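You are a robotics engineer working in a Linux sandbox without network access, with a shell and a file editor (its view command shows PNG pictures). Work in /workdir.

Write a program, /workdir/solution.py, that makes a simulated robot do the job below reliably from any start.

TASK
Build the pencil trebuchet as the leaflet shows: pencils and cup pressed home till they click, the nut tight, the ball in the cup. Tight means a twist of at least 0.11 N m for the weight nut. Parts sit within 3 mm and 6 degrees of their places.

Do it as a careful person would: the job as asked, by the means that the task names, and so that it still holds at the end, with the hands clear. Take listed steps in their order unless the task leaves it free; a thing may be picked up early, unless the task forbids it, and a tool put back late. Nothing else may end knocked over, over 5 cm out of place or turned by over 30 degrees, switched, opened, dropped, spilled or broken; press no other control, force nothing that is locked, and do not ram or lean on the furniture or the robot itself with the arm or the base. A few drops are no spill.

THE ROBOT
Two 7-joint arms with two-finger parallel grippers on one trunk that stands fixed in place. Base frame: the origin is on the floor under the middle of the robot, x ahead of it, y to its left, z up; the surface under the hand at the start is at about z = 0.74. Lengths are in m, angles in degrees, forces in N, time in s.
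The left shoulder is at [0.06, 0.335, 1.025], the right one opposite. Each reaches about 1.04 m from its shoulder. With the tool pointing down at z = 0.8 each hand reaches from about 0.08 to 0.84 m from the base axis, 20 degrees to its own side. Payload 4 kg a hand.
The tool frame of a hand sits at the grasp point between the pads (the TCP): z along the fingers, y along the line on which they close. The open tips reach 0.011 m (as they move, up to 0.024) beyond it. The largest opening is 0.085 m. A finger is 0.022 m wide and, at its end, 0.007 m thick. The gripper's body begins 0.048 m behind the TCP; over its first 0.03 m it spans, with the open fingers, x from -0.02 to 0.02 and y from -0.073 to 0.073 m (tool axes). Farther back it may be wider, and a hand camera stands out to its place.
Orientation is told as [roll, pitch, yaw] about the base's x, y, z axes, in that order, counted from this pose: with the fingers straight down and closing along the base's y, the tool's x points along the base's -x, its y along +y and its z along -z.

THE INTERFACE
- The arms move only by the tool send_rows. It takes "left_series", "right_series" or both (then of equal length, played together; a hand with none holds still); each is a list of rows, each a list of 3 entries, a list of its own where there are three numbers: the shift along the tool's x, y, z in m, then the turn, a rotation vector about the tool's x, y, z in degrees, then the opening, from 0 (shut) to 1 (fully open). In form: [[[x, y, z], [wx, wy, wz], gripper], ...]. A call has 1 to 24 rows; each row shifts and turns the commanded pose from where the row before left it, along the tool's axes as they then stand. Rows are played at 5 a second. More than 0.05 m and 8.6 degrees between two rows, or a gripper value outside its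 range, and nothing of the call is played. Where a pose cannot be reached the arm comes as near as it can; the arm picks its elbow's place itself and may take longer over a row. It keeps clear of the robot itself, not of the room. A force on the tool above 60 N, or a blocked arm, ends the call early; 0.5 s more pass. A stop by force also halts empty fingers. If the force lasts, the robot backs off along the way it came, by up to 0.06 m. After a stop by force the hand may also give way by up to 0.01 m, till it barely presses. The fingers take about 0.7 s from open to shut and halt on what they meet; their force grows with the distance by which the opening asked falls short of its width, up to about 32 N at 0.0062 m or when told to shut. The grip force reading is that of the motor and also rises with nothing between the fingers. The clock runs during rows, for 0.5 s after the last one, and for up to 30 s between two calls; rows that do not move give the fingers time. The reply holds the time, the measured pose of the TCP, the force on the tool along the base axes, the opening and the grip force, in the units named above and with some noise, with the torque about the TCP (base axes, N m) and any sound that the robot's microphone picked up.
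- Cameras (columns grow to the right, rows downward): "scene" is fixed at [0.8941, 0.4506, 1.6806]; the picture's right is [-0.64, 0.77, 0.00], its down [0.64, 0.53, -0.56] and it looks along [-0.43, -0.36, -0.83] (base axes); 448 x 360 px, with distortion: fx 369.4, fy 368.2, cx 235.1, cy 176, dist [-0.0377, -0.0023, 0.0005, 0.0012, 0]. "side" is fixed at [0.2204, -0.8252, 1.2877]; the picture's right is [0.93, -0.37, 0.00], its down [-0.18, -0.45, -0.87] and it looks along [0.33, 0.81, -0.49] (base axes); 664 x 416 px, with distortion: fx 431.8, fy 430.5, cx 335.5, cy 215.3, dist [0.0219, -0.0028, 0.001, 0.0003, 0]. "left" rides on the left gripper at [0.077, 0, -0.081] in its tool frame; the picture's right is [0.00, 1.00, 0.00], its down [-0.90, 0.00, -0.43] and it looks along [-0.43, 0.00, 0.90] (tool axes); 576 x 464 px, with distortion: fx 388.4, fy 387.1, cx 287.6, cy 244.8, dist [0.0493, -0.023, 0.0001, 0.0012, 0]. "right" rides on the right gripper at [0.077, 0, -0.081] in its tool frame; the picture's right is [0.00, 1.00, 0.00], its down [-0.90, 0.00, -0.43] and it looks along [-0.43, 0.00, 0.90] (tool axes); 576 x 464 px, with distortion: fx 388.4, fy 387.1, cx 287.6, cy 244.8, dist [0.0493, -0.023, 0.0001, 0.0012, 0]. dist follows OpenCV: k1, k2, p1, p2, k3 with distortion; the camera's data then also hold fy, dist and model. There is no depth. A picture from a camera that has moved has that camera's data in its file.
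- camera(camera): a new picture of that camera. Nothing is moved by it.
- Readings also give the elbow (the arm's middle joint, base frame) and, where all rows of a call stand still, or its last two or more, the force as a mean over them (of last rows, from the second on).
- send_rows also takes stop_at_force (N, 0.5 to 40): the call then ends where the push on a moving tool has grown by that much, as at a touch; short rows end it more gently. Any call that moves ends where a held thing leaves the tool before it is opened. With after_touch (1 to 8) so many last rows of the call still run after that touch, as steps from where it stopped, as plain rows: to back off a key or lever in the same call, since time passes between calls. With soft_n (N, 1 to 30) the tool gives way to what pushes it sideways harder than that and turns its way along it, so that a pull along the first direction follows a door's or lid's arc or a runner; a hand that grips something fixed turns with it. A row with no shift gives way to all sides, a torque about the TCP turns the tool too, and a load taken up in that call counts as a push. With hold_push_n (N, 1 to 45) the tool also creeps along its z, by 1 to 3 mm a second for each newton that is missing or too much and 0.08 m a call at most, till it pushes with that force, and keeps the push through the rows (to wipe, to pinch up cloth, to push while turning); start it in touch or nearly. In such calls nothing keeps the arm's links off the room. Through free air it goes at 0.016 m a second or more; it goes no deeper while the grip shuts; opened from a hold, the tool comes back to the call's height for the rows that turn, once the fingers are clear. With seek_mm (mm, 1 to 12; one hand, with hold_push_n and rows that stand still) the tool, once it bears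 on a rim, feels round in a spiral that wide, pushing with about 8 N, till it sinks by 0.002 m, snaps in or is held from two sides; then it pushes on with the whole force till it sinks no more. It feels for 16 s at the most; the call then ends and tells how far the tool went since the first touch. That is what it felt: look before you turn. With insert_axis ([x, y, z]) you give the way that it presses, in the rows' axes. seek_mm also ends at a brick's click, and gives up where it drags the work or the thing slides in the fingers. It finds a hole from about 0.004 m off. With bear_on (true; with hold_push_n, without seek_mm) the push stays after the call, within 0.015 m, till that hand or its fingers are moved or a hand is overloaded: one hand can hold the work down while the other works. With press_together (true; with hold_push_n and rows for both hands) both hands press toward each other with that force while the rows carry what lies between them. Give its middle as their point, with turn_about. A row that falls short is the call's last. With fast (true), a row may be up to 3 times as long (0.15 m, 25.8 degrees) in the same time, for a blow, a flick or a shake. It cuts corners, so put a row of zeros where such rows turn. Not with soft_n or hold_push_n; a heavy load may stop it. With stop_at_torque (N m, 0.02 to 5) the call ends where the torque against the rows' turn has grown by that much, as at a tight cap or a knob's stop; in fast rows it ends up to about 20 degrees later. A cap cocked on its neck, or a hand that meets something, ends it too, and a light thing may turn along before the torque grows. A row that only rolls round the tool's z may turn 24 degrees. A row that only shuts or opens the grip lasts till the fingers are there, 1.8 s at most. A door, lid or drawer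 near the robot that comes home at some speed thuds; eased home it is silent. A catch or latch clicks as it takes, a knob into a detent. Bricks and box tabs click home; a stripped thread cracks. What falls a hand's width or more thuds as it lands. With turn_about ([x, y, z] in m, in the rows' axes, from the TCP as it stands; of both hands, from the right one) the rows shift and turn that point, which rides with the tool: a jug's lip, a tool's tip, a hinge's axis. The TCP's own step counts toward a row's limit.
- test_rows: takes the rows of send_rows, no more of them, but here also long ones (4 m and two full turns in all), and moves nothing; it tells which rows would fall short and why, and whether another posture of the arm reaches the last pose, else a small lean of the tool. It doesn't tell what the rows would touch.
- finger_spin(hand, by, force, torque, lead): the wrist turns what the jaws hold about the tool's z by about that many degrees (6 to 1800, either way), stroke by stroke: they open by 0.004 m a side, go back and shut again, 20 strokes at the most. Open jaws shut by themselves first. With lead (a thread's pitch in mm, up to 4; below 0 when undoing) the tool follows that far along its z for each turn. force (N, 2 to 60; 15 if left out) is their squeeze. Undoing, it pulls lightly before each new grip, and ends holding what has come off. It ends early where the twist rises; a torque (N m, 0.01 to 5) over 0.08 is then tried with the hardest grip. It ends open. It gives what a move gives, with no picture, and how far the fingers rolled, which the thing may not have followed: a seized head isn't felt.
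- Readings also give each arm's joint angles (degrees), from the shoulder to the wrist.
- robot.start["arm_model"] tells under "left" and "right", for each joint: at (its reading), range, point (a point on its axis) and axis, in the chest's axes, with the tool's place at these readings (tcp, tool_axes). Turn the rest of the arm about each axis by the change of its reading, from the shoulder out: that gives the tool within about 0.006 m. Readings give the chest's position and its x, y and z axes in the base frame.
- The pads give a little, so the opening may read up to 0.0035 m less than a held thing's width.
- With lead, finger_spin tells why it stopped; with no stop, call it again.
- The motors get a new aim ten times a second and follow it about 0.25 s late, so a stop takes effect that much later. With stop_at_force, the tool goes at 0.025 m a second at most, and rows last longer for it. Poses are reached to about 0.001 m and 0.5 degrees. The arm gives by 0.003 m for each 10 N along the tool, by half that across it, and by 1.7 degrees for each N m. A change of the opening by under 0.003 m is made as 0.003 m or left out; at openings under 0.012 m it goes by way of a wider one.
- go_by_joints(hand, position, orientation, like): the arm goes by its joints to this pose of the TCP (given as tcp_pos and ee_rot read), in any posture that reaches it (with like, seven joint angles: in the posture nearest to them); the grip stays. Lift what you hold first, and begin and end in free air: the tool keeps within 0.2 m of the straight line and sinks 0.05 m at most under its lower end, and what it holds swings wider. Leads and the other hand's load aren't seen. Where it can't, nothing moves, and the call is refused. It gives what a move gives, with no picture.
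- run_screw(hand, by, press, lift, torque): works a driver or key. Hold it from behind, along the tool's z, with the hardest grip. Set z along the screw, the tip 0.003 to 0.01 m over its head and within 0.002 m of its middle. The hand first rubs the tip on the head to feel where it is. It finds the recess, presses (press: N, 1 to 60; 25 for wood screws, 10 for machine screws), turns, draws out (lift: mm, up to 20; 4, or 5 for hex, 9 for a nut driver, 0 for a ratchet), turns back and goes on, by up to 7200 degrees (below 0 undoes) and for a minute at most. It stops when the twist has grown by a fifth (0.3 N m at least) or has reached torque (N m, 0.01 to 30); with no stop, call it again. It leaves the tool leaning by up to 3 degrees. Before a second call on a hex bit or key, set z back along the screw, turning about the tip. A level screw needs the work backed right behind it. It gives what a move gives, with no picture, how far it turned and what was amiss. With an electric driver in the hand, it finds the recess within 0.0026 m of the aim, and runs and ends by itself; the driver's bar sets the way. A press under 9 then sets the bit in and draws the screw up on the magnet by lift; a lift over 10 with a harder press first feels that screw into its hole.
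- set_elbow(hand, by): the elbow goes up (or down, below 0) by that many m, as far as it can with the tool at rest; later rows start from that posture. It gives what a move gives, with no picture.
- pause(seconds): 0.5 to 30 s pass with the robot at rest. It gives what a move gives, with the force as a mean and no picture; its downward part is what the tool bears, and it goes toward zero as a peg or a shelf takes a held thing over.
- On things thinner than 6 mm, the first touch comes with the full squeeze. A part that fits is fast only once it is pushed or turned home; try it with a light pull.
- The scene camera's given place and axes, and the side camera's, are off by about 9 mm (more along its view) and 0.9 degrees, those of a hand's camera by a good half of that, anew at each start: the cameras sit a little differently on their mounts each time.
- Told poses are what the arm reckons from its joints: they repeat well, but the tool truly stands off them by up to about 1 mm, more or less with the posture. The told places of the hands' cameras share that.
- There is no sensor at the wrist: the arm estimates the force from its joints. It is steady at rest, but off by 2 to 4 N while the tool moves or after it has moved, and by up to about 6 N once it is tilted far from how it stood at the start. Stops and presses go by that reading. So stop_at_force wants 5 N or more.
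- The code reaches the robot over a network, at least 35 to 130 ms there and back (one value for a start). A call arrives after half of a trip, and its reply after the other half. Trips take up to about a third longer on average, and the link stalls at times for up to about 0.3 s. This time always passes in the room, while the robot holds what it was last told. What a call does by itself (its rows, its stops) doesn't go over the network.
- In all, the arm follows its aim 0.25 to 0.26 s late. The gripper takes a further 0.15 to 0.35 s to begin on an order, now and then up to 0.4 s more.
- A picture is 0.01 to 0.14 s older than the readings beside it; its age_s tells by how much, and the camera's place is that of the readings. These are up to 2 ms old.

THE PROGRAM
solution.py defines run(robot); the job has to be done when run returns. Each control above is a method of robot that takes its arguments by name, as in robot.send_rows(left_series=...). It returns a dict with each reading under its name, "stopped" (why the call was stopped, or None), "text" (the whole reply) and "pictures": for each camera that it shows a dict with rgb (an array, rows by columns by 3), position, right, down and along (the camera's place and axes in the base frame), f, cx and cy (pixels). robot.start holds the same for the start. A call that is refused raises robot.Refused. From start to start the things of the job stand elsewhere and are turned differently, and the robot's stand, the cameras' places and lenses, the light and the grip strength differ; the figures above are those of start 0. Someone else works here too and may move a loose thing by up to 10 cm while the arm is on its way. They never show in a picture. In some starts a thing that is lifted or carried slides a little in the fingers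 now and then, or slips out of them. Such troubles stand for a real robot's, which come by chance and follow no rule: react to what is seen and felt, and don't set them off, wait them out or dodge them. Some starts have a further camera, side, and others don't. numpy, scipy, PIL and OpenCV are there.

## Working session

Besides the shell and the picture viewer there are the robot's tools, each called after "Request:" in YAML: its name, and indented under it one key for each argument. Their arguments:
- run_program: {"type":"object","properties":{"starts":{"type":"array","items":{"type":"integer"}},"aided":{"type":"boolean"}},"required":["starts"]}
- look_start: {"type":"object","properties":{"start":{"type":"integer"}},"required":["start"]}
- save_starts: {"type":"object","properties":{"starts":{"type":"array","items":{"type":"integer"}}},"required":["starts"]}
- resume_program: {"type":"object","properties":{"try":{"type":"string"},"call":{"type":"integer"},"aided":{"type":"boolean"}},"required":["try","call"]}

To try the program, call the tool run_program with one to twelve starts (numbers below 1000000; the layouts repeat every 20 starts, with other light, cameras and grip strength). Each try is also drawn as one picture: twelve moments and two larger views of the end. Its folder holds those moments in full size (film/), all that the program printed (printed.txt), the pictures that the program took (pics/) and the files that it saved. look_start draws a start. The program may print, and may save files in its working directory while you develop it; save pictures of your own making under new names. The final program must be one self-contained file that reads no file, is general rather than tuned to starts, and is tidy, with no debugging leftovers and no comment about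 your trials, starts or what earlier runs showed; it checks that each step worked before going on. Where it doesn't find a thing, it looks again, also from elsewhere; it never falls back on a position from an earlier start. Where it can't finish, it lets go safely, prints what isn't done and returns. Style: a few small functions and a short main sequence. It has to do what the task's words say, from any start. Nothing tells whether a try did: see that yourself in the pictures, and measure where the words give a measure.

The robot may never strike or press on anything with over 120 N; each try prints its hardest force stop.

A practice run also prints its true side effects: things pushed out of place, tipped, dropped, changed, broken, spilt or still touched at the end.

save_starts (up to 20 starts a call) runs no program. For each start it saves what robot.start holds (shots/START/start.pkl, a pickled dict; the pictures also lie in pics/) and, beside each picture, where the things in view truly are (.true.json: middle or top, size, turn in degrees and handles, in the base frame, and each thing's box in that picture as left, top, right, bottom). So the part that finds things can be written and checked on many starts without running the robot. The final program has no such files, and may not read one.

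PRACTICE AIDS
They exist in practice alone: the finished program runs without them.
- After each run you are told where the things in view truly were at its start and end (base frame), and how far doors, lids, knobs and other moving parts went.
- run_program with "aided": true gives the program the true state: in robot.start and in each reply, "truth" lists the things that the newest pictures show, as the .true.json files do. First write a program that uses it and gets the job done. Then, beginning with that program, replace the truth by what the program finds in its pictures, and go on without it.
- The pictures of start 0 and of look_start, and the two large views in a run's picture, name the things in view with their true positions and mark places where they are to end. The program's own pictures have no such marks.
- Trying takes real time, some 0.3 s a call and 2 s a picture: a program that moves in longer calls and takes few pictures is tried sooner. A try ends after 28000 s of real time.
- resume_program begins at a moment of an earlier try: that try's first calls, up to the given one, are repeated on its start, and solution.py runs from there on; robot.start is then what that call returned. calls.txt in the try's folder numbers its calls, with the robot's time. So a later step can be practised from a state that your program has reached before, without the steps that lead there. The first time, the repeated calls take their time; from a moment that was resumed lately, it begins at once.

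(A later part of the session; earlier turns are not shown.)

```bash
cd /workdir; cat src/c_vision.py src/d_find.py
```

```text
# ---------------------------------------------------------------- seeing

class View:
    """One picture of a hand camera, with its lens distortion taken out."""

    def __init__(self, picture, hand):
        self.f, self.centre = np.array([picture['f'], picture['fy']]), np.array([picture['cx'], picture['cy']])
        K = np.array([[self.f[0], 0, self.centre[0]], [0, self.f[1], self.centre[1]], [0, 0, 1]])
        self.size = np.array(picture['rgb'].shape[1::-1])
        maps = cv2.initUndistortRectifyMap(K, np.array(picture['dist'], float), None, K, tuple(self.size), cv2.CV_32F)
        self.rgb = cv2.remap(np.array(picture['rgb'], np.uint8), *maps, cv2.INTER_CUBIC, borderMode=cv2.BORDER_REPLICATE)
        self.hand, self.tool = hand, hand.pose
        self.fingers, self.covers = Thing('hand', hand.pose, fingers(hand.width)), []

    @property
    def pose(self):
        return self.tool @ self.hand.mount

    def pixels(self, seen):
        return seen[..., :2] / np.maximum(seen[..., 2:], 1.0) * self.f + self.centre

    def project(self, points):
        return self.pixels(apply(inv(self.pose), points))

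    def on_level(self, uv, z):
        T = self.pose
        rays = np.c_[(uv - self.centre) / self.f, np.ones(len(uv))] @ T[:3, :3].T
        return T[:3, 3] + rays * ((z - T[2, 3]) / rays[:, 2])[:, None]

    def shows(self, points):
        """Which of these points lie in the picture, with no finger or other cover before them."""
        uv = self.project(points)
        shown = ((uv > 9) & (uv < self.size - 10)).all(1)
        for cover in [self.fingers] + self.covers:
            M = inv(cover.pose)
            shown[shown] = ~cover.shape.hides(apply(M, points[shown]), (M @ self.pose)[:3, 3], 0.6)
        return shown

    def outline(self, shape, T):
        """The edge points that a shape would show, their pixels and their normals in the picture."""
        edges = shape.contour((inv(T) @ self.pose)[:3, 3])
        edges = edges[self.shows(apply(T, edges[:, 0]))]
        uv = self.project(apply(T, edges[:, 0]))
        along = unit(self.project(apply(T, edges[:, 0] + 0.1 * edges[:, 1])) - uv)
        return edges[:, 0], uv, along[:, ::-1] * [1, -1]

    def match(self, shape, T, reach):
        """Looks across the outline for the picture's edges: points, found pixels, normals and weights."""
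        points, uv, normals = self.outline(shape, T)
        if not len(points):
            return points, uv, normals, np.zeros(0)
        steps = np.arange(-reach - 2, reach + 2.1, 0.5)
        along = normals[:, None, ::-1] * [1, -1]
        line, image = uv[:, None] + steps[:, None] * normals[:, None], self.rgb.astype(np.float32)
        colour = sum(cv2.remap(image, (line + k * along).astype(np.float32), None, cv2.INTER_CUBIC) for k in (-1, 0, 1))
        colour = cv2.GaussianBlur(colour / 3, (7, 1), 1.3)
        slope = np.linalg.norm(colour[:, 2:] - colour[:, :-2], axis=2)
        before, here, after, steps = slope[:, :-2], slope[:, 1:-1], slope[:, 2:], steps[2:-2]
        peak = (here >= before) & (here > after)
        best = np.arange(len(uv)), np.argmax(peak * np.sqrt(here) * np.exp(-0.5 * (steps / reach) ** 2), 1)
        a, b, c = before[best], here[best], after[best]
        offset = steps[best[1]] + 0.25 * np.clip((a - c) / (a - 2 * b + c - 1e-6), -1, 1)
        return points, uv + offset[:, None] * normals, normals, np.clip((b - 2) / 8, 0, 1) * peak[best]

    def coloured(self, kind):
        hue, saturation, value = cv2.split(cv2.cvtColor((self.rgb * self.hand.balance).astype(np.float32), cv2.COLOR_RGB2HSV))
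        h0, h1, s0, s1 = COLOURS[kind]
        return ((hue - h0) % 360 <= h1 - h0) & (saturation >= s0 / 100) & (saturation <= s1 / 100) & (value > 30)

    def colour_share(self, kind, T):
        """Which share of a part's inside has its colour in the picture."""
        points = apply(T, np.vstack([s.corners * k + s.corners.mean(0) * (1 - k)
                                     for s in SHAPES[kind].solids[:2] for k in (0.4, 0.75)]))
        u, v = self.project(points[self.shows(points)]).round().astype(int).T
        return self.coloured(kind)[v, u].sum() / (len(u) + 1)

    @lru_cache(6)
    def grain(self, blur):
        """The picture's edges as complex numbers of twice their direction, so that their sign drops out."""
        image = cv2.GaussianBlur(self.rgb.astype(np.float32), (0, 0), 0.6 + 0.3 * blur)
        g = cv2.Sobel(image, -1, 1, 0, scale=1 / 8) + 1j * cv2.Sobel(image, -1, 0, 1, scale=1 / 8)
        g = (g * g).sum(2)
        g = np.pad(g / (np.abs(g) + 25), 1)
        return cv2.GaussianBlur(g.real, (0, 0), 0.7 * blur) + 1j * cv2.GaussianBlur(g.imag, (0, 0), 0.7 * blur)

    def scan(self, blur, shape, T, offsets, count=60):
        """How well the outline meets the picture's edges when the shape is shifted by each offset."""
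        edges = shape.contour((inv(T) @ self.pose)[:3, 3])
        edges = edges[np.linspace(0, len(edges) - 1, count).astype(int)]
        M = inv(self.pose)
        seen = apply(M @ T, edges[:, 0])
        along = unit(self.pixels(apply(M @ T, edges[:, 0] + edges[:, 1])) - self.pixels(seen)) @ [1, -1j]
        uv = self.pixels(seen.astype(np.float32) + (offsets @ M[:3, :3].T).astype(np.float32)[:, None])
        u, v = np.clip(uv + 1.5, 0, self.size + 1).astype(int).transpose(2, 0, 1)
        return -(self.grain(blur)[v, u] @ along ** 2).real / count


def grid(half_x, half_y, step):
    x, y = np.meshgrid(np.arange(-half_x, half_x + 0.1, step), np.arange(-half_y, half_y + 0.1, step))
    return np.c_[x.ravel(), y.ravel(), np.zeros(x.size)]


def fit(model, spread, reaches=(6, 4, 3, 2, 2)):
    """Finds the values x, within about their spread, for which model(x), a list of (view, shape, pose),
    lies on the pictures' edges. Also tells which share of the outlines then meets an edge."""
    spread = np.array(spread, float)
    x, eye = np.zeros(len(spread)), np.eye(len(spread))
    for reach in reaches:
        matches = [view.match(shape, T, reach) for view, shape, T in model(x * spread)]
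        weights = np.concatenate([m[3] for m in matches])

        def misfit(values):
            return np.concatenate([np.sum((view.project(apply(T, points)) - uv) * normals, 1)
                                   for (view, _, T), (points, uv, normals, _) in zip(model(values * spread), matches)])

        r = misfit(x)
        J = np.stack([(misfit(x + 1e-4 * e) - r) / 1e-4 for e in eye], 1)
        step = 0 * x
        for _ in range(6):
            w = 0.25 * weights / (1 + ((r + J @ step) / (0.3 * reach)) ** 2)
            step = -np.linalg.solve(J.T * w @ J + eye, J.T * w @ r + x)
        x += step
    return x * spread, np.sum(weights * np.exp(-(r + J @ step) ** 2)) / (len(r) + 5)


def refine(views, shape, T, spread, reaches=(6, 4, 3, 2, 2)):
    """A better pose for a shape, with its spread given along and about the base axes, and the fit's merit."""
    def moved(x):
        return shift(T[:3, 3]) @ nudge(x) @ shift(-T[:3, 3]) @ T

    x, merit = fit(lambda x: [(view, shape, moved(x)) for view in views], spread, reaches)
    return moved(x), merit


def locate(view, things, spread, search=6, axes=SAME):
    """The small move that puts these things onto the picture, and its merit. The spread holds along the given axes."""
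    pivot = shift(np.mean([thing.middle for thing in things], 0) - axes[:3, 3]) @ axes
    offsets = grid(search, search, max(0.5, search / 16)) @ axes[:3, :3].T
    scores = sum(view.scan(1, thing.shape, thing.pose, offsets) for thing in things) / len(things)
    start = shift(offsets[np.argmax(scores - 0.05 * (np.linalg.norm(offsets, axis=1) / search) ** 2)]) @ pivot

    def move(x):
        return start @ nudge(x) @ inv(pivot)

    x, merit = fit(lambda x: [(view, thing.shape, move(x) @ thing.pose) for thing in things], spread, (4, 3, 2, 2))
    return move(x), merit


def follow(view, thing, drops, spread, axes=SAME):
    """Like locate, for a thing that may also have slid down by one of the drops."""
    found = []
    for drop in drops:
        move, merit = locate(view, [Thing(thing.kind, at(z=-drop) @ thing.pose)], spread, 1, axes)
        move = move @ at(z=-drop)
        off = apply(move, thing.middle) - thing.middle
        found.append((merit - 0.06 * np.linalg.norm(off[:2]) - 0.04 * (abs(off[2]) > 1.5), move, merit))
    return max(found, key=lambda f: f[0])[1:]


def dark_spots(view):
    grey = cv2.GaussianBlur(view.rgb.astype(np.float32).sum(2), (0, 0), 0.8)
    around = cv2.morphologyEx(grey, cv2.MORPH_CLOSE, np.ones((31, 31), np.uint8))
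    _, _, stats, centres = cv2.connectedComponentsWithStats((grey < 0.6 * around).astype(np.uint8))
    w, h, area = stats[:, 2:].T
    return centres[(area > 12) & (area < 700) & (area > 0.55 * w * h) & (w < 2 * h) & (h < 2 * w)]


def tip(width):
    """How far the finger tips reach beyond the TCP."""
    return np.sqrt(57.15 ** 2 - (width / 2 - 5.5) ** 2) - 32.55


def fingers(width):
    w, t = width / 2, tip(width)
    parts = [(-11, 11, w, w + 7.5, t - 38, t), (-11, 11, w + 7, w + 14, t - 60, t - 5), (-17, 17, w + 2, 75, -70, t - 38)]
    return Shape([box(*part, side) for part in parts for side in turn(Z, [0, 180])])


def find_base(view):
    """The base's pose from its four dark holes, or None."""
    spots = view.on_level(dark_spots(view), TABLE + 22)
    gaps = np.linalg.norm(spots[:, None] - spots, axis=2)
    best = (0.3, None)
    for a, b in zip(*np.nonzero(abs(gaps - 48) < 4)):
        T = shift(spots[a]) @ turn(Z, np.degrees(np.arctan2(*(spots[b] - spots[a])[1::-1]))) @ shift(-HOLES[0])
        if np.linalg.norm(apply(T, HOLES)[:, None] - spots, axis=2).min(1).max() < 7:
            T, merit = refine([view], SHAPES['base'], T, [4, 4, 8, 0.7, 0.7, 3], (4, 3, 2))
            socket = refine([view], Shape([], [rim(14.6, SOCKET)]), T, [1, 1, 1, 0.1, 0.1, 0.1], (3, 2))[1]
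            best = max(best, (min(merit, socket), T), key=lambda found: found[0])
    return best[1]


def calibrate(hand, views, base):
    """Sets the hand's camera mount from views of the base's holes, and returns the base's pose."""
    sightings = []
    for view in views:
        spots = dark_spots(view)
        gaps = np.linalg.norm(apply(base, HOLES)[:, None] - view.on_level(spots, base[2, 3]), axis=2)
        if len(spots):
            sightings += [(view, HOLES[i] - Z, spots[gap.argmin()]) for i, gap in enumerate(gaps) if gap.min() < 22]
    if len(sightings) < 14:
        raise Trouble("the base's holes were not seen well enough")
    mount, level = hand.mount, flat(base)

    def misfit(x):
        hand.mount, T = mount @ nudge(x[:6]), level @ nudge(np.r_[x[6:9], 0, 0, x[9]])
        return np.concatenate([view.project(apply(T, hole)) - uv for view, hole, uv in sightings] + [x[:6] / [20, 20, 20, 1.5, 1.5, 1.5]])

    x = least_squares(misfit, np.zeros(10), loss='soft_l1', f_scale=0.5).x
    wood = apply(base, grid(100, 60, 10))
    pixels = [view.rgb[v, u] for view in views for u, v in view.project(wood[view.shows(wood)]).astype(int)]
    hand.balance = np.array([210, 200, 165]) / np.median(pixels, 0)
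    return level @ nudge(np.r_[x[6:9], 0, 0, x[9]])


def flat(T):
    """The pose, set level."""
    return shift(T[:3, 3]) @ turn(Z, np.degrees(np.arctan2(T[1, 0], T[0, 0])))


def find_fixture(views, shape, guess, half_x, half_y):
    """Searches round a guess for a tray or the leaflet."""
    middle = apply(guess, shape.middle * [1, 1, 0])
    views = sorted(views, key=lambda view: np.linalg.norm(view.project(middle) - view.centre))[:4]
    offsets, poses = grid(half_x, half_y, 5), guess @ turn(Z, np.arange(-30, 31, 2))
    scores = sum(np.array([view.scan(3, shape, T, offsets) for T in poses]) for view in views)
    i, j = np.unravel_index(scores.argmax(), scores.shape)
    return refine(views, shape, shift(offsets[j]) @ poses[i], [4, 4, 1, 0.1, 0.1, 2], (8, 5, 3, 2))


class Heights:
    """The top of whatever stands on the table, on a 1 mm grid, widened by several margins."""
    CORNER, SIZE = np.array([100, -720]), (900, 1500)

    def __init__(self, things, wall):
        top = np.full(self.SIZE, TABLE, np.float32)
        top[:, int(wall - self.CORNER[1]):] = 2000
        for thing in things:
            for solid in thing.shape.solids:
                corners = apply(thing.pose, solid.corners)[:, :2] - self.CORNER
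                (i0, j0), (i1, j1) = np.clip([corners.min(0), corners.max(0) + 2], 0, self.SIZE).astype(int)
                x, y = np.ogrid[i0:i1, j0:j1]
                a, b, c, d = (solid.planes @ inv(thing.pose)).T[:, :, None, None]
                z = -(a * (x + self.CORNER[0]) + b * (y + self.CORNER[1]) + d - 0.4) / np.where(abs(c) < 1e-6, 1e-6, c)
                high, low = np.where(c > -1e-6, z, 9e3).min(0), np.where(c > -1e-6, 0, z).max(0)
                top[i0:i1, j0:j1] = np.maximum(top[i0:i1, j0:j1], np.where(low <= high, high - 0.4, 0))
        self.maps = {0: top}

    def under(self, points, margin=0):
        if margin not in self.maps:
            diamond = cv2.dilate(self.maps[0], cv2.getStructuringElement(cv2.MORPH_CROSS, (3, 3)), iterations=margin // 2)
            self.maps[margin] = cv2.dilate(diamond, None, iterations=margin - margin // 2)
        i, j = (np.clip(points[..., k] - self.CORNER[k] + 0.5, 0, self.SIZE[k] - 1).astype(int) for k in (0, 1))
        return self.maps[margin][i, j]

    def gap(self, points, margin):
        """The least height of the points over the map."""
        return (points[..., 2] - self.under(points, margin)).min(-1)


def clues(view, kind):
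    """Pixels at which a part of this kind may be."""
    mask = view.coloured(kind).astype(np.uint8)
    if kind in ('weight', 'brace'):
        spots = dark_spots(view)
        u, v = spots.astype(int).T
        return spots[cv2.blur(255 * mask, (21, 21))[v, u] > 110]
    mask = cv2.morphologyEx(mask, cv2.MORPH_OPEN, np.ones((3, 3), np.uint8))
    _, _, stats, centres = cv2.connectedComponentsWithStats(mask)
    area = stats[1:, 4] * ((view.pose[2, 3] - TABLE) / view.f[0]) ** 2
    return centres[1:][(area > 100) & (area < 5000)]


def recognise(views, kind, spot, heights):
    """The best pose for a part that rests near the spot, and its merit."""
    shape = SHAPES[kind]
    offsets = grid(6 + shape.radius / 2.5, 6 + shape.radius / 2.5, 1.5 + shape.radius / 80)
    found = []
    for rest in RESTS[kind]:
        T = rest @ shift(-shape.middle)
        T = at(*spot[:2], heights.under(spot) - apply(T, shape.points)[:, 2].min()) @ T
        scores = sum(view.scan(1.5, shape, T, offsets) for view in views)
        found.append((scores.max() + 0.04 * len(views) * (rest[2, 2] > 0.99), shift(offsets[scores.argmax()]) @ T))
    found.sort(key=lambda f: -f[0])
    fits = [refine(views, shape, T, [3, 3, 4, 7, 7, 5], (4, 3, 2, 2)) for _, T in found[:3]]
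    T, merit = max(fits, key=lambda f: f[1])
    if kind in ('nut', 'cup'):
        middle = apply(T, shape.middle)
        pierced = any((np.linalg.norm(view.on_level(dark_spots(view), middle[2] + 6) - middle, axis=1) < 9).any() for view in views)
        merit *= 1.15 if pierced == (kind == 'nut') else 0.7
    return T, merit * min(1, 1.8 * max(view.colour_share(kind, T) for view in views))
```

```bash
cd /workdir; cat src/e_hand.py src/f_cell.py
```

```text
# ---------------------------------------------------------------- moving

DOWN = np.diag([-1.0, 1.0, -1.0, 1.0])
LENS = turn(Y, -25.4) @ turn(Z, 90)
ROOM = 4.0
BULK = Shape([box(-55, 105, -75, 75, -330, -48)])


def fill(x, y0, y1, z0, z1, step):
    """Points through a box and through its mirror image in y."""
    axes = [np.linspace(a, b, int(np.ceil((b - a) / step)) + 1) for a, b in (x, (y0, y1), (z0, z1))]
    points = np.stack(np.meshgrid(*axes), -1).reshape(-1, 3)
    return np.vstack([points, points * [1, -1, 1]])


@lru_cache(None)
def envelope(width, room):
    """Points of the fingers, as they close on a width from some room on each side, and points of the hand behind them."""
    w, t = width / 2, tip(width)
    tips = [fill((-11, 11), w, w + room + 7.5, t, t, 3), fill((-11, 11), w, w + room + 13, t - 36, t - 6, 6)]
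    body = [fill((-15, 15), w + 10, w + room + 26, t - 40, t - 40, 10), fill((-20, 20), 5, 62 + w / 4, -72, -48, 12),
            fill((-52, 38), 6, 18, -122, -82, 14), fill((-28, 28), 30, 30, -150, -98, 14), fill((68, 103), 5, 15, -118, -84, 12),
            fill((38, 80), 7, 48, -175, -140, 15), fill((-45, 45), 15, 45, -350, -170, 30)]
    return np.vstack(tips), np.vstack(body)


def between(A, B, step, other_way=False):
    """Poses from A to B in steps that a row allows; the tool swings the short way and rolls either way."""
    swing = A[:3, :3].T @ unit(np.cross(A[:3, 2], B[:3, 2])) * angle(A[:3, 2], B[:3, 2])
    roll = rotvec(inv(A @ turn(swing)) @ B)[2]
    roll -= np.copysign(360, roll) * other_way
    count = int(max(apart(A, B) / step, np.hypot(np.linalg.norm(swing), roll) / 8) + 0.999) or 1
    k = np.arange(1, count + 1) / count
    return shift(np.outer(k, B[:3, 3] - A[:3, 3])) @ A @ turn(swing, k) @ turn(Z, roll * k)


class Hand:
    def __init__(self, robot, name):
        self.robot, self.name, self.side = robot, name, 1 if name == 'left' else -1
        self.model = {key: np.array(value) for key, value in robot.start['arm_model'][name].items()}
        self.model['point'] = 1000 * (self.model['point'] + robot.start['chest position'])
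        self.mount, self.balance, self.wall = at(77, 0, -81) @ LENS, np.ones(3), 550.0
        self.opening, self.part, self.held, self.ready, self.busy, self.shunned = 85.0, None, None, False, False, []
        self.read(robot.start)
        self.first = self.aim = self.pose

    def read(self, reply):
        roll, pitch, yaw = reply[self.name + '_ee_rot']
        self.pose = shift(np.multiply(reply[self.name + '_tcp_pos'], 1000)) @ turn(Z, yaw) @ turn(Y, pitch) @ turn(X, roll) @ DOWN
        self.width, self.force = 1000 * reply[self.name + '_grip_width'], np.array(reply[self.name + '_ft_force'])
        self.joints = np.array(reply[self.name + '_joint angles'])
        self.holds = reply[self.name + '_grasp_force'] > 0.5 and self.width > 3
        if self.part:
            self.part.pose = self.pose @ self.held
        return reply

    def posture(self, T):
        """With the elbow at its top: the wrist's distance from the shoulder, its bend and its roll."""
        z = T[..., :3, 2]
        span = T[..., :3, 3] - 310 * z - self.model['point'][1]
        length, u = np.linalg.norm(span, axis=-1, keepdims=True), unit(span)
        a = np.minimum((421 ** 2 - 314 ** 2 + length ** 2) / (2 * length), 421)
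        forearm = unit(span - a * u - np.sqrt(421 ** 2 - a * a) * unit(Z - u[..., 2:] * u))
        roll = np.arctan2(np.sum(forearm * T[..., :3, 1], -1), np.sum(forearm * T[..., :3, 0], -1))
        return length[..., 0], angle(forearm, z), np.degrees(roll)

    def strain(self, T):
        """0 for a pose that is easy to hold, 1 at the edge of what the arm may do."""
        length, bend, roll = self.posture(T)
        wrist = T[..., :3, 3] - 310 * T[..., :3, 2]
        shunned = sum((apart(T, pose) < 90) & (np.sum(T[..., :3, :3] * pose[:3, :3], (-1, -2)) > 2.85) for pose in self.shunned)
        return np.max([(length - 660) / 60, (360 - length) / 60, (bend - 90) / 20, (30 - bend) / 18, (abs(roll) - 130) / 30,
                       (wrist[..., 1] - self.wall + 130) / 50, (T[..., 1, 3] - self.wall + 150) / 45,
                       (-self.side * T[..., 1, 3] - 100) / 130, (240 - wrist[..., 0]) / 110, 0 * length], 0) + 0.9 * shunned

    def linkage(self, joints):
        M, points, axes = SAME, [], []
        for point, axis, by in zip(self.model['point'], self.model['axis'], joints - self.model['at']):
            points.append(apply(M, point))
            axes.append(M[:3, :3] @ axis)
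            step = nudge(np.r_[0, 0, 0, axis * by])
            step[:3, 3] = point - step[:3, :3] @ point
            M = M @ step
        return M @ self.first, np.array(points), np.array(axes)

    def can_follow(self, poses):
        """Plays the poses on the arm's model, with the least joint motion, and watches the joints' ends and the wall."""
        joints, (low, high) = self.joints, self.model['range'].T
        for goal in poses:
            for _ in range(2):
                T, points, axes = self.linkage(joints)
                J = np.vstack([np.cross(axes, T[:3, 3] - points).T / 1000, axes.T])
                error = np.r_[(goal[:3, 3] - T[:3, 3]) / 1000, cv2.Rodrigues(goal[:3, :3] @ T[:3, :3].T)[0].ravel()]
                joints = joints + np.degrees(J.T @ np.linalg.solve(J @ J.T + 1e-5 * np.eye(6), error))
            spare = np.minimum(joints - low, high - joints)
            if (spare < np.minimum(np.minimum(self.joints - low, high - self.joints) - 1, [4, 4, 4, 6, 4, 4, 4])).any() \
                    or apart(T, goal) > 8 or points[2:, 1].max() > self.wall - 60:
                return False
        return True

    def rows(self, poses):
        steps = inv(np.array([self.aim, *poses[:-1]])) @ np.array(poses)
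        return {self.name + '_series': [[(T[:3, 3] / 1000).tolist(), rotvec(T).tolist(), min(self.opening / 85, 1.0)] for T in steps]}

    def in_reach(self, path):
        with suppress(self.robot.Refused):
            return 'short' not in self.robot.test_rows(**self.rows(path[::-(len(path) // 24 + 1)][::-1]))['text']

    def send(self, poses, **how):
        """Plays poses as rows. Returns whether a touch that was asked for ended them."""
        self.said, way = '', unit((poses[-1] - self.aim)[:3, 3])
        for batch in (poses[first:first + 24] for first in range(0, len(poses), 24)):
            reply = self.read(self.robot.send_rows(**self.rows(batch), **how))
            self.aim, self.said, stopped = batch[-1], self.said + reply['text'], reply['stopped'] or ''
            if 'as was asked' in stopped:
                self.aim = shift(way * ((self.pose - self.aim)[:3, 3] @ way)) @ self.aim
                return True
            if stopped or 'out of reach' in self.said:
                self.aim = self.pose if stopped else self.aim
                raise Trouble('a part slipped in the fingers' if 'left the tool' in stopped else f'the {self.name} arm was held up')
            if self.part and not self.holds:
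                raise Trouble('a part slipped in the fingers')
        return False

    def move(self, T, step=30, **how):
        return self.send(between(self.aim, T, step), **how)

    def settle(self, T, point=0 * Z, way=Z):
        """Brings a point of the tool frame to where it is at pose T. The arm ignores small corrections and its joints
        stick, so each try backs off a little and comes in the same way again."""
        aim, aside = T, 2.6 * unit(np.cross(way, [1, 0.4 * self.side, 0]))
        aside = aside + np.cross(way, aside)
        for _ in range(4):
            self.send([*between(self.aim, shift(6 * way + aside) @ aim, 10), *shift(np.outer([6, 3, 0], way)) @ aim])
            off = apply(T, point) - apply(self.pose, point)
            if np.linalg.norm(np.cross(off, way)) < 0.25:
                break
            aim = shift(off) @ aim

    def set_opening(self, opening):
        self.opening = opening
        self.send([self.aim])

    def squeeze(self, opening):
        """Closes the fingers till they are at rest. On a soft part they may lose their touch and find it again."""
        for _ in range(5):
            before = self.width
            with suppress(Trouble):
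                self.set_opening(opening)
                if abs(self.width - before) < 0.4:
                    return

    def look(self):
        self.read(self.robot.pause(seconds=0.5))
        return View(self.robot.camera(camera=self.name)['pictures'][self.name], self)

    def gap(self, poses, heights):
        """How far the hand and its load stay over everything, with a wide berth."""
        width = round(self.width if self.part else max(self.width, self.opening))
        points = list(envelope(width, 0)) + ([apply(self.held, self.part.shape.points[::3])] if self.part else [])
        return heights.gap(apply(poses, np.vstack(points)), 12)

    def route(self, T, bend, other_way, heights):
        """A path to a pose, bent aside, that rises once, as far as needed, and comes down once."""
        level = np.r_[[self.aim], between(self.aim, T, 12, other_way)]
        level = shift(np.outer(np.sin(np.linspace(0, np.pi, len(level))), bend)) @ level
        need = np.maximum(0, 12 - self.gap(level, heights))
        need = np.maximum(need, np.maximum(np.r_[need[1:], 0], np.r_[0, need[:-1]]))
        lift = np.minimum(np.maximum.accumulate(need), np.maximum.accumulate(need[::-1])[::-1])
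        lifted = shift(np.outer(lift, Z)) @ level
        path = [self.aim]
        for i, pose in enumerate(lifted):
            ends = i in (0, len(lifted) - 1)
            if ends or len(between(path[-1], lifted[i + 1], 35)) > 1 or abs(lift[i + 1] + lift[i - 1] - 2 * lift[i]) > 8:
                path += list(between(path[-1], pose, 20 if i == 0 else 35)) + [pose] * int(ends and lift[i] > 0)
        return np.array(path[1:] + list(between(path[-1], T, 15)))

    def way(self, T, heights):
        """A path that the arm can follow over and round whatever is in the way, or None."""
        short = abs(self.posture(T)[2] - self.posture(self.aim)[2]) < 180
        for other_way in (not short, short):
            for sizes in ([0], [70, 160]):
                paths = [self.route(T, size * side, other_way, heights) for size in sizes for side in (-X, Y, -Y, X)[:1 + size]]
                for path in sorted(paths, key=lambda p: apart(p[1:], p[:-1]).sum()):
                    if path[:, 2, 3].max() < 1250 and path[:, 0, 3].min() > 150 and self.can_follow(path) and self.in_reach(path):
                        return path

    def travel(self, goals, heights):
        """Goes to the first of the goals to which there is a way, from a fresh posture if need be."""
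        goals = np.reshape(goals, (-1, 4, 4))
        path = self.first_way(goals[:10], heights)
        if path is None:
            self.unwind()
            path = self.first_way(goals[:60], heights)
        if path is None:
            self.shunned += [goals[0]] * 2
            raise Trouble(f'the {self.name} arm has no way to where it should go')
        self.send(path)
        if abs(np.prod(np.sin(np.radians(self.joints[1:3])))) > 0.25:
            self.read(self.robot.set_elbow(hand=self.name, by=0.1))

    def first_way(self, goals, heights):
        return next((path for path in (self.way(T, heights) for T in goals) if path is not None), None)

    def unwind(self):
        """Rises over everything and goes to the resting place, with the elbow on top and the joints far from their ends."""
        height = 1070 + (self.pose[2, 3] - apply(self.part.pose, self.part.shape.points)[:, 2].min() if self.part else 0)
        if self.aim[2, 3] < height:
            self.move(at(z=height - self.aim[2, 3]) @ self.aim)
        with suppress(self.robot.Refused):
            self.read(self.robot.go_by_joints(hand=self.name, position=[0.47, 0.4 * self.side, height / 1000], orientation=[0, 0, 180],
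                                              like=[25 * self.side, 17, 25 * self.side, 85, -8 * self.side, 80, 0]))
            self.aim = self.pose

    def viewpoints(self, target, distance):
        """Tool poses from which the camera faces the target, and what each costs."""
        poses = combine(shift(target), ROUND, turn(Y, np.arange(-20, 31, 10)), turn(X, [-15, 0, 15]),
                        DOWN @ LENS @ at(z=-distance) @ inv(self.mount))
        strain = self.strain(poses)
        return poses, 3 * strain + 20 * (strain > 1)


# ---------------------------------------------------------------- the table

UNKNOWN = [Thing('unknown', SAME, Shape([box(250, 990, -700, 770, TABLE, 1003)]))]
FIXTURES = {'left tray': (at(-15, 275, -13), 70), 'right tray': (at(-15, -275, -13), 70), 'leaflet': (at(200, 20, -22), 90)}

# Where the trays have seats for the long parts.
SEATS = {'left tray': [('pencil', slot @ at(z=1.5)) for slot in RACK]
         + [('brace', at(x, 30, 13.7) @ turn(Z, 90)) for x in (-67, -12)],
         'right tray': [('prop', at(110, -70)), ('arm', at(30, 60, 17.7))]}


class Cell:
    """Both hands and what is known of the table: the fixtures, the loose parts and the parts that are built in."""

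    def __init__(self, robot):
        self.hands = self.left, self.right = Hand(robot, 'left'), Hand(robot, 'right')
        self.fixtures, self.loose, self.built, self.lost = {}, [], [], None

    def things(self, *kinds):
        return [thing for thing in [*self.fixtures.values(), *self.built, *self.loose] if not kinds or thing.kind in kinds]

    def work(self, *kinds):
        return [thing for thing in [self.fixtures['base'], *self.built] if not kinds or thing.kind in kinds]

    def lose(self, part):
        self.loose, self.lost = [other for other in self.loose if other is not part], part

    def heights(self, without=None, besides=()):
        return Heights([thing for thing in self.things() or UNKNOWN if thing is not without] + list(besides), self.left.wall)

    def other(self, hand):
        return self.right if hand is self.left else self.left

    def nearest(self, point):
        return self.left if point[1] > self.fixtures['base'].middle[1] else self.right

    def park(self, hand):
        rest = at(470, 400 * hand.side, 1040) @ turn(Z, 180) @ DOWN
        if apart(hand.aim, rest) > 40:
            hand.travel(rest, self.heights(besides=[Thing('hand', self.other(hand).pose, BULK)]))

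    def room_for(self, hand):
        """Parks the other hand unless it is at work, and returns the heights that this one has to keep over."""
        other = self.other(hand)
        if not (other.part or other.busy):
            self.park(other)
        return self.heights(besides=[Thing('hand', other.pose, BULK)])

    def look_at(self, hand, target, distance, bias=None):
        """A view of the target, from above unless a bias prefers other poses."""
        heights, (poses, cost) = self.room_for(hand), hand.viewpoints(target, distance)
        slant, roll = angle((poses @ hand.mount)[:, :3, 2], -Z), hand.posture(poses)[2]
        cost += bias(poses, slant, roll) if bias else slant / 15 + abs(roll - hand.posture(hand.aim)[2]) / 200
        poses = poses[np.argsort(cost)[:150]]
        hand.travel(poses[np.argsort(hand.gap(poses, heights) <= 12, kind='stable')], heights)
        return hand.look()


def sweep(cell, hand, middle, distance=430):
    """Views of the hand's side of the table."""
    for x, y in [(-110, 20), (-110, 230), (-60, 400), (160, 400), (160, 230), (160, 20)]:
        yield cell.look_at(hand, np.array([middle[0] + x, middle[1] + y * hand.side, TABLE]), distance)


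def views_round(cell, hand, target):
    """Views of one point that differ as much as they can."""
    views = []
    for wanted, distance in [(0, 250), (80, 170), (150, 240), (0, 170), (-80, 240), (-150, 170)]:
        def bias(poses, slant, roll):
            novelty = np.min([angle(poses[:, :3, 2], T[:3, 2]) + angle((poses @ LENS)[:, :3, 2], (T @ LENS)[:3, 2]) / 2
                              for T in [DOWN] + [view.tool for view in views]], 0)
            return (abs(roll + wanted * hand.side) - novelty) / 30 + np.maximum(slant - 35, 0) / 5

        views.append(cell.look_at(hand, target, distance, bias))
    return views


def spot_base(cell):
    for x, y in [(490, 30), (420, 100), (560, 100), (560, -60), (420, -60), (490, 220), (490, -180)]:
        base = find_base(cell.look_at(cell.left if y > 0 else cell.right, np.array([x, y, TABLE]), 430))
        if base is not None:
            return flat(base)
    raise Trouble('the base is not to be seen')


def place_fixtures(cell, views, base):
    """Finds the trays and the leaflet round the base, and takes the trays' seats as filled."""
    cell.fixtures, cell.loose = {'base': Thing('base', base)}, []
    for kind, (guess, reach) in FIXTURES.items():
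        pose = find_fixture(views, SHAPES[kind], shift(base[:3, 3]) @ guess, reach, reach)[0]
        cell.fixtures[kind] = Thing(kind, pose)
        cell.loose += [Thing(part, pose @ seat) for part, seat in SEATS.get(kind, [])]


def discover(cell, views, kind, fresh):
    """Adds the missing parts of a kind that show in the fresh ones among these views."""
    ground = Heights(cell.fixtures.values(), 9999)
    middle = np.mean([tray.middle for tray in cell.things('left tray', 'right tray')], 0)
    tried = [(thing.middle, 12) for thing in cell.loose + cell.built]
    found = []
    for view in views:
        view.covers = cell.things('leaflet')
    for view in fresh:
        for uv in clues(view, kind):
            spot = view.on_level(uv[None], TABLE + 12)[0]
            if not (-205 < spot[0] - middle[0] < 360 and -560 < spot[1] - middle[1] < 620) or ground.under(spot) > TABLE + 40:
                continue
            spot = view.on_level(uv[None], ground.under(spot) + 10)[0]
            near = sorted((v for v in views if v.shows(spot[None])[0]), key=lambda v: np.linalg.norm(v.pose[:3, 3] - spot))[:3]
            if near and all(np.linalg.norm(spot - point) > radius for point, radius in tried):
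                pose, merit = recognise(near, kind, spot, ground)
                found.append((merit, Thing(kind, pose)))
                tried.append((found[-1][1].middle, SHAPES[kind].radius + 3) if merit > 0.48 else (spot, 8))
    for merit, part in sorted(found, key=lambda f: -f[0]):
        if merit > 0.48 and len(cell.things(kind)) < COUNTS[kind] and all(
                np.linalg.norm(part.middle - other.middle) > 7 for other in cell.loose):
            cell.loose.append(part)


def search(cell, kind, near):
    """Looks for a missing part round a point, then all over the table."""
    def looks():
        for offset, distance in [(0 * X, 330), (-90 * X, 300), (90 * X, 300), (110 * Y, 300), (-110 * Y, 300)]:
            target = np.r_[(near + offset)[:2], TABLE]
            yield cell.look_at(cell.nearest(target), target, distance)
        for offset, distance in [(0 * X, 430), (40 * X, 330)]:
            for hand in cell.hands:
                yield from sweep(cell, hand, base + offset, distance)

    base, count, views = cell.fixtures['base'].middle, len(cell.loose), []
    for view in looks():
        views.append(view)
        discover(cell, views[-4:], kind, [view])
        if len(cell.loose) > count:
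            return
    raise Trouble(f'a {kind} is not to be found')


def survey(cell):
    """Finds everything on the table and calibrates both hand cameras on the base."""
    for hand in cell.hands:
        hand.unwind()
    base = spot_base(cell)
    views = [view for hand in cell.hands for view in sweep(cell, hand, base[:3, 3])]
    place_fixtures(cell, views, base)
    for hand in cell.hands[::-1]:
        close = views_round(cell, hand, base[:3, 3])
        base = calibrate(hand, close + [view for view in views if view.hand is hand], base)
    place_fixtures(cell, views, base)
    cell.left.wall = cell.fixtures['left tray'].middle[1] + 355
    for kind in ('grip', 'block', 'nut', 'cup', 'ball', 'weight'):
        discover(cell, views, kind, views)
```

```bash
cd /workdir; cat src/g_carry.py
```

```text
# ---------------------------------------------------------------- picking and carrying

NO = 50.0
FRAME = Shape([box(-35, 90, -55, 55, 0, 225), box(-165, -35, -15, 15, 0, 200)])
SQUEEZE = {'grip': 2.0, 'cup': 3.0, 'ball': 3.0}
UPRIGHT, ANY_TILT = (0, -15, 15, -30, 30), range(-135, 136, 15)


def grasps(kind, tilts, offsets=(0,)):
    """Tool poses in a part's frame, each with the width that it holds and its cost."""
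    return [(point @ turn(Y, tilt) @ DOWN @ at(offset, 0, bite - 7.8 * abs(np.sin(np.radians(2 * tilt))) - tip(width)),
             width, 1.5 * rank + abs(tilt) / 12 + width / 20 + abs(offset) / 2)
            for point, width, bites in HOLDS[kind] for rank, bite in enumerate(bites) for tilt in tilts for offset in offsets]


def stance_cost(hand, poses, width, heights, backs=(0,)):
    """What it costs to stand at each pose with the fingers round a width, and at some distances back from it."""
    strain, slant = hand.strain(poses), angle(poses[:, :3, 2], -Z)
    cost = 3 * strain + slant / 30 + NO * ((strain > 1) | (slant > 62))
    tips, body = envelope(round(width), ROOM)
    for points, low, margins in ((tips, 1.0, (2, 5)), (body, 4.0, (7, 14))):
        for back in backs:
            left = np.flatnonzero(cost < NO)
            placed = apply(poses[left].astype(np.float32), (points - back * Z).astype(np.float32))
            cost[left] += NO * (heights.gap(placed, margins[0]) < low) + 2 * (heights.gap(placed, margins[1]) < low) * (back == 0)
    return cost


def ways_to_take(hands, part, choices, heights):
    """The grasps in which the part can be taken, cheapest first: the cost, the hand, the grasp and its width."""
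    turns, ways = SYMMETRY[part.kind], []
    for grasp, width, cost in choices:
        for hand in hands:
            taking = stance_cost(hand, combine(part.pose, turns, grasp), width, heights, (0, 20, 55))
            if taking.min() < NO:
                ways.append((cost + taking.min(), hand, turns[taking.argmin()] @ grasp, width))
    return sorted(ways, key=lambda way: way[0])


def plan(part, ways, goals, heights):
    """The cheapest of the ways that also brings the part to a goal: its cost, the hand, the grasp, its width and the goal."""
    best, turns = (NO, None, None, None, None), SYMMETRY[part.kind]
    for cost, hand, grasp, width in ways:
        if cost < best[0]:
            giving = stance_cost(hand, combine(goals, turns, grasp), width, heights)
            best = min(best, (cost + giving.min(), hand, grasp, width, goals[giving.argmin() // len(turns)]), key=lambda o: o[0])
    return best


def sight(cell, view, part):
    """Corrects a loose part's pose from a close view, and tells whether it was there. A part that seems level is taken to be."""
    view.covers = [thing for thing in cell.things() if thing is not part and (thing.kind in FIXTURES or apart(thing.pose, part.pose) < 120)]
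    seated = part.kind in ('pencil', 'prop', 'arm', 'brace') and part.pose[2, 2] > 0.999
    move, merit = locate(view, [part], [3, 3, 0.3, 0.1, 0.1, 3] if seated else [3, 3, 1, 3, 3, 4], 8)
    pose = move @ part.pose
    up = pose[:3, np.argmax(abs(pose[2, :3]))]
    up = up * np.sign(up[2])
    if part.shape.radius < 50 and angle(up, Z) < 6:
        level = shift(pose[:3, 3]) @ turn(unit(np.cross(up, Z)), angle(up, Z)) @ shift(-pose[:3, 3]) @ pose
        gap = apply(level, part.shape.points)[:, 2].min() - TABLE - np.array([0, 9, 22])
        if abs(gap).min() < 3:
            level = at(z=-gap[abs(gap).argmin()]) @ level
            move, merit = locate(view, [Thing(part.kind, level)], [2, 2, 0.1, 0.1, 0.1, 3], 2)
            pose = move @ level
    if merit < 0.4 or view.colour_share(part.kind, pose) < 0.3:
        return False
    part.pose = part.origin = pose
    return True


def pick(cell, hand, part, grasp, width):
    hand.opening = min(width + 30, 85)
    hand.travel(part.pose @ grasp @ at(z=-55), cell.room_for(hand))
    cell.lose(part)
    if not sight(cell, hand.look(), part):
        raise Trouble(f'the {part.kind} is not where it was')
    tool = part.pose @ grasp
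    hand.opening, hand.busy, hand.ready = min(width + 2 * ROOM, 85), True, False
    hand.shunned.append(tool)
    hand.settle(tool @ at(z=-35), way=-tool[:3, 2])
    if hand.move(shift(tool[:3, 2] * ((tool - hand.pose)[:3, 3] @ tool[:3, 2])) @ hand.aim, 4, stop_at_force=8):
        raise Trouble(f'the fingers met something on their way to the {part.kind}')
    hand.squeeze(max(width - SQUEEZE.get(part.kind, 8), 0))
    if not (hand.holds and -5 < hand.width - width < 2):
        raise Trouble(f'the fingers missed the {part.kind}')
    hand.shunned.pop()
    held = inv(hand.pose) @ part.pose
    hand.part, hand.held, hand.busy, cell.lost = part, at(y=-(held @ grasp)[1, 3]) @ held, False, None


def check_hold(view, hand):
    """Corrects the held part's pose in the fingers."""
    move, merit = follow(view, hand.part, range(0, 13, 2), [0.3, 0.4, 1.5, 0.7, 3, 0.7], hand.pose)
    if merit < 0.3:
        raise Trouble(f'the {hand.part.kind} sits badly in the fingers')
    hand.part.pose = move @ hand.part.pose
    hand.held = inv(hand.pose) @ hand.part.pose


def best_turn(cell, hand, goal):
    """The goal, turned so that the hand can bring its part there most easily."""
    goals = combine(goal, SYMMETRY[hand.part.kind])
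    tools = goals @ inv(hand.held)
    cost = stance_cost(hand, tools, hand.width, cell.room_for(hand))
    return goals[np.argmin(cost + abs(hand.posture(tools)[2] - hand.posture(hand.aim)[2]) / 150)]


def lower(hand, height, force=6, step=2.4):
    """Lowers the held part to a height. Tells whether a touch ended that."""
    return hand.move(at(z=height - hand.part.pose[2, 3]) @ hand.aim, step, stop_at_force=force)


def let_go(cell, hand):
    """Opens and draws back. The part counts as lost till it is seen again."""
    cell.lost, hand.part, hand.busy = hand.part or cell.lost, None, True
    hand.squeeze(min(max(hand.width + 2 * ROOM + 2, hand.opening), 85))
    hand.move(hand.aim @ at(z=-45), 12)
    hand.busy = False


def put_down(cell, hand, goal):
    part, heights = hand.part, cell.room_for(hand)
    hand.travel(at(z=40) @ goal @ inv(hand.held), heights)
    hand.settle(at(z=30) @ goal @ inv(hand.held))
    lower(hand, goal[2, 3] + 2, step=4) or lower(hand, goal[2, 3] - 2, step=1.2)
    let_go(cell, hand)
    part.pose = part.origin = goal
    cell.loose, cell.lost = cell.loose + [part], None


def free_places(cell, part, rests, hands):
    """Poses in which a part could be left, on level ground between the trays' outer ends and handy for these hands."""
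    heights = cell.heights(part, [Thing('frame', cell.fixtures['base'].pose, FRAME)])
    rests = np.array([at(z=-apply(T, part.shape.points)[:, 2].min()) @ T for T in rests @ shift(-part.shape.middle)])
    size = int(np.linalg.norm(apply(rests[0], part.shape.points)[:, :2], axis=1).max())
    spots = np.mean([tray.middle for tray in cell.things('left tray', 'right tray')], 0) + grid(140, 360, 20)
    spots[:, 2] = heights.under(spots)
    ring = heights.under(spots[:, None] + np.c_[circle() * (size + 6), np.zeros(24)])
    spots = spots[(spots[:, 2] < TABLE + 11) & (heights.under(spots, size + 16) < ring.min(1) + 1)]
    tools = shift(spots + 25 * Z) @ turn(Z, 180) @ DOWN
    cost = 4 * np.min([hand.strain(tools) for hand in hands], 0) + np.linalg.norm(spots - part.middle, axis=1) / 200
    cost += (heights.under(spots, size + 34) > TABLE + 23) + 2 * (heights.under(spots, 90) > TABLE + 70)
    return [combine(shift(spot), rests) for spot in spots[np.argsort(cost)]]


def set_aside(cell, part, hands):
    """Moves a part to where these hands can take it well: upright if that can be done, else half way there."""
    heights = cell.heights(part)
    ways = ways_to_take(cell.hands, part, grasps(part.kind, ANY_TILT, (0, -6, 6)), heights)
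    upright = SAME[None] if len(SYMMETRY[part.kind]) > 8 else turn(Z, np.arange(0, 360, 30))
    for rests, tilts in [(upright, (0,)), (lying(X, [90], 45), (-45, 45))]:
        options = []
        for goal in (goal for goals in free_places(cell, part, rests, hands)[:60:3] for goal in goals):
            onward = ways_to_take(hands, Thing(part.kind, goal), grasps(part.kind, tilts), heights) if len(options) < 12 else []
            option = plan(part, ways, [goal], heights) if onward else (NO,)
            if option[0] < NO:
                options.append((option[0] + onward[0][0], *option[1:]))
        if options:
            _, hand, grasp, width, goal = min(options, key=lambda option: option[0])
            pick(cell, hand, part, grasp, width)
            return put_down(cell, hand, best_turn(cell, hand, goal))
    cell.lose(part)
    raise Trouble(f'the {part.kind} cannot be reached')
```

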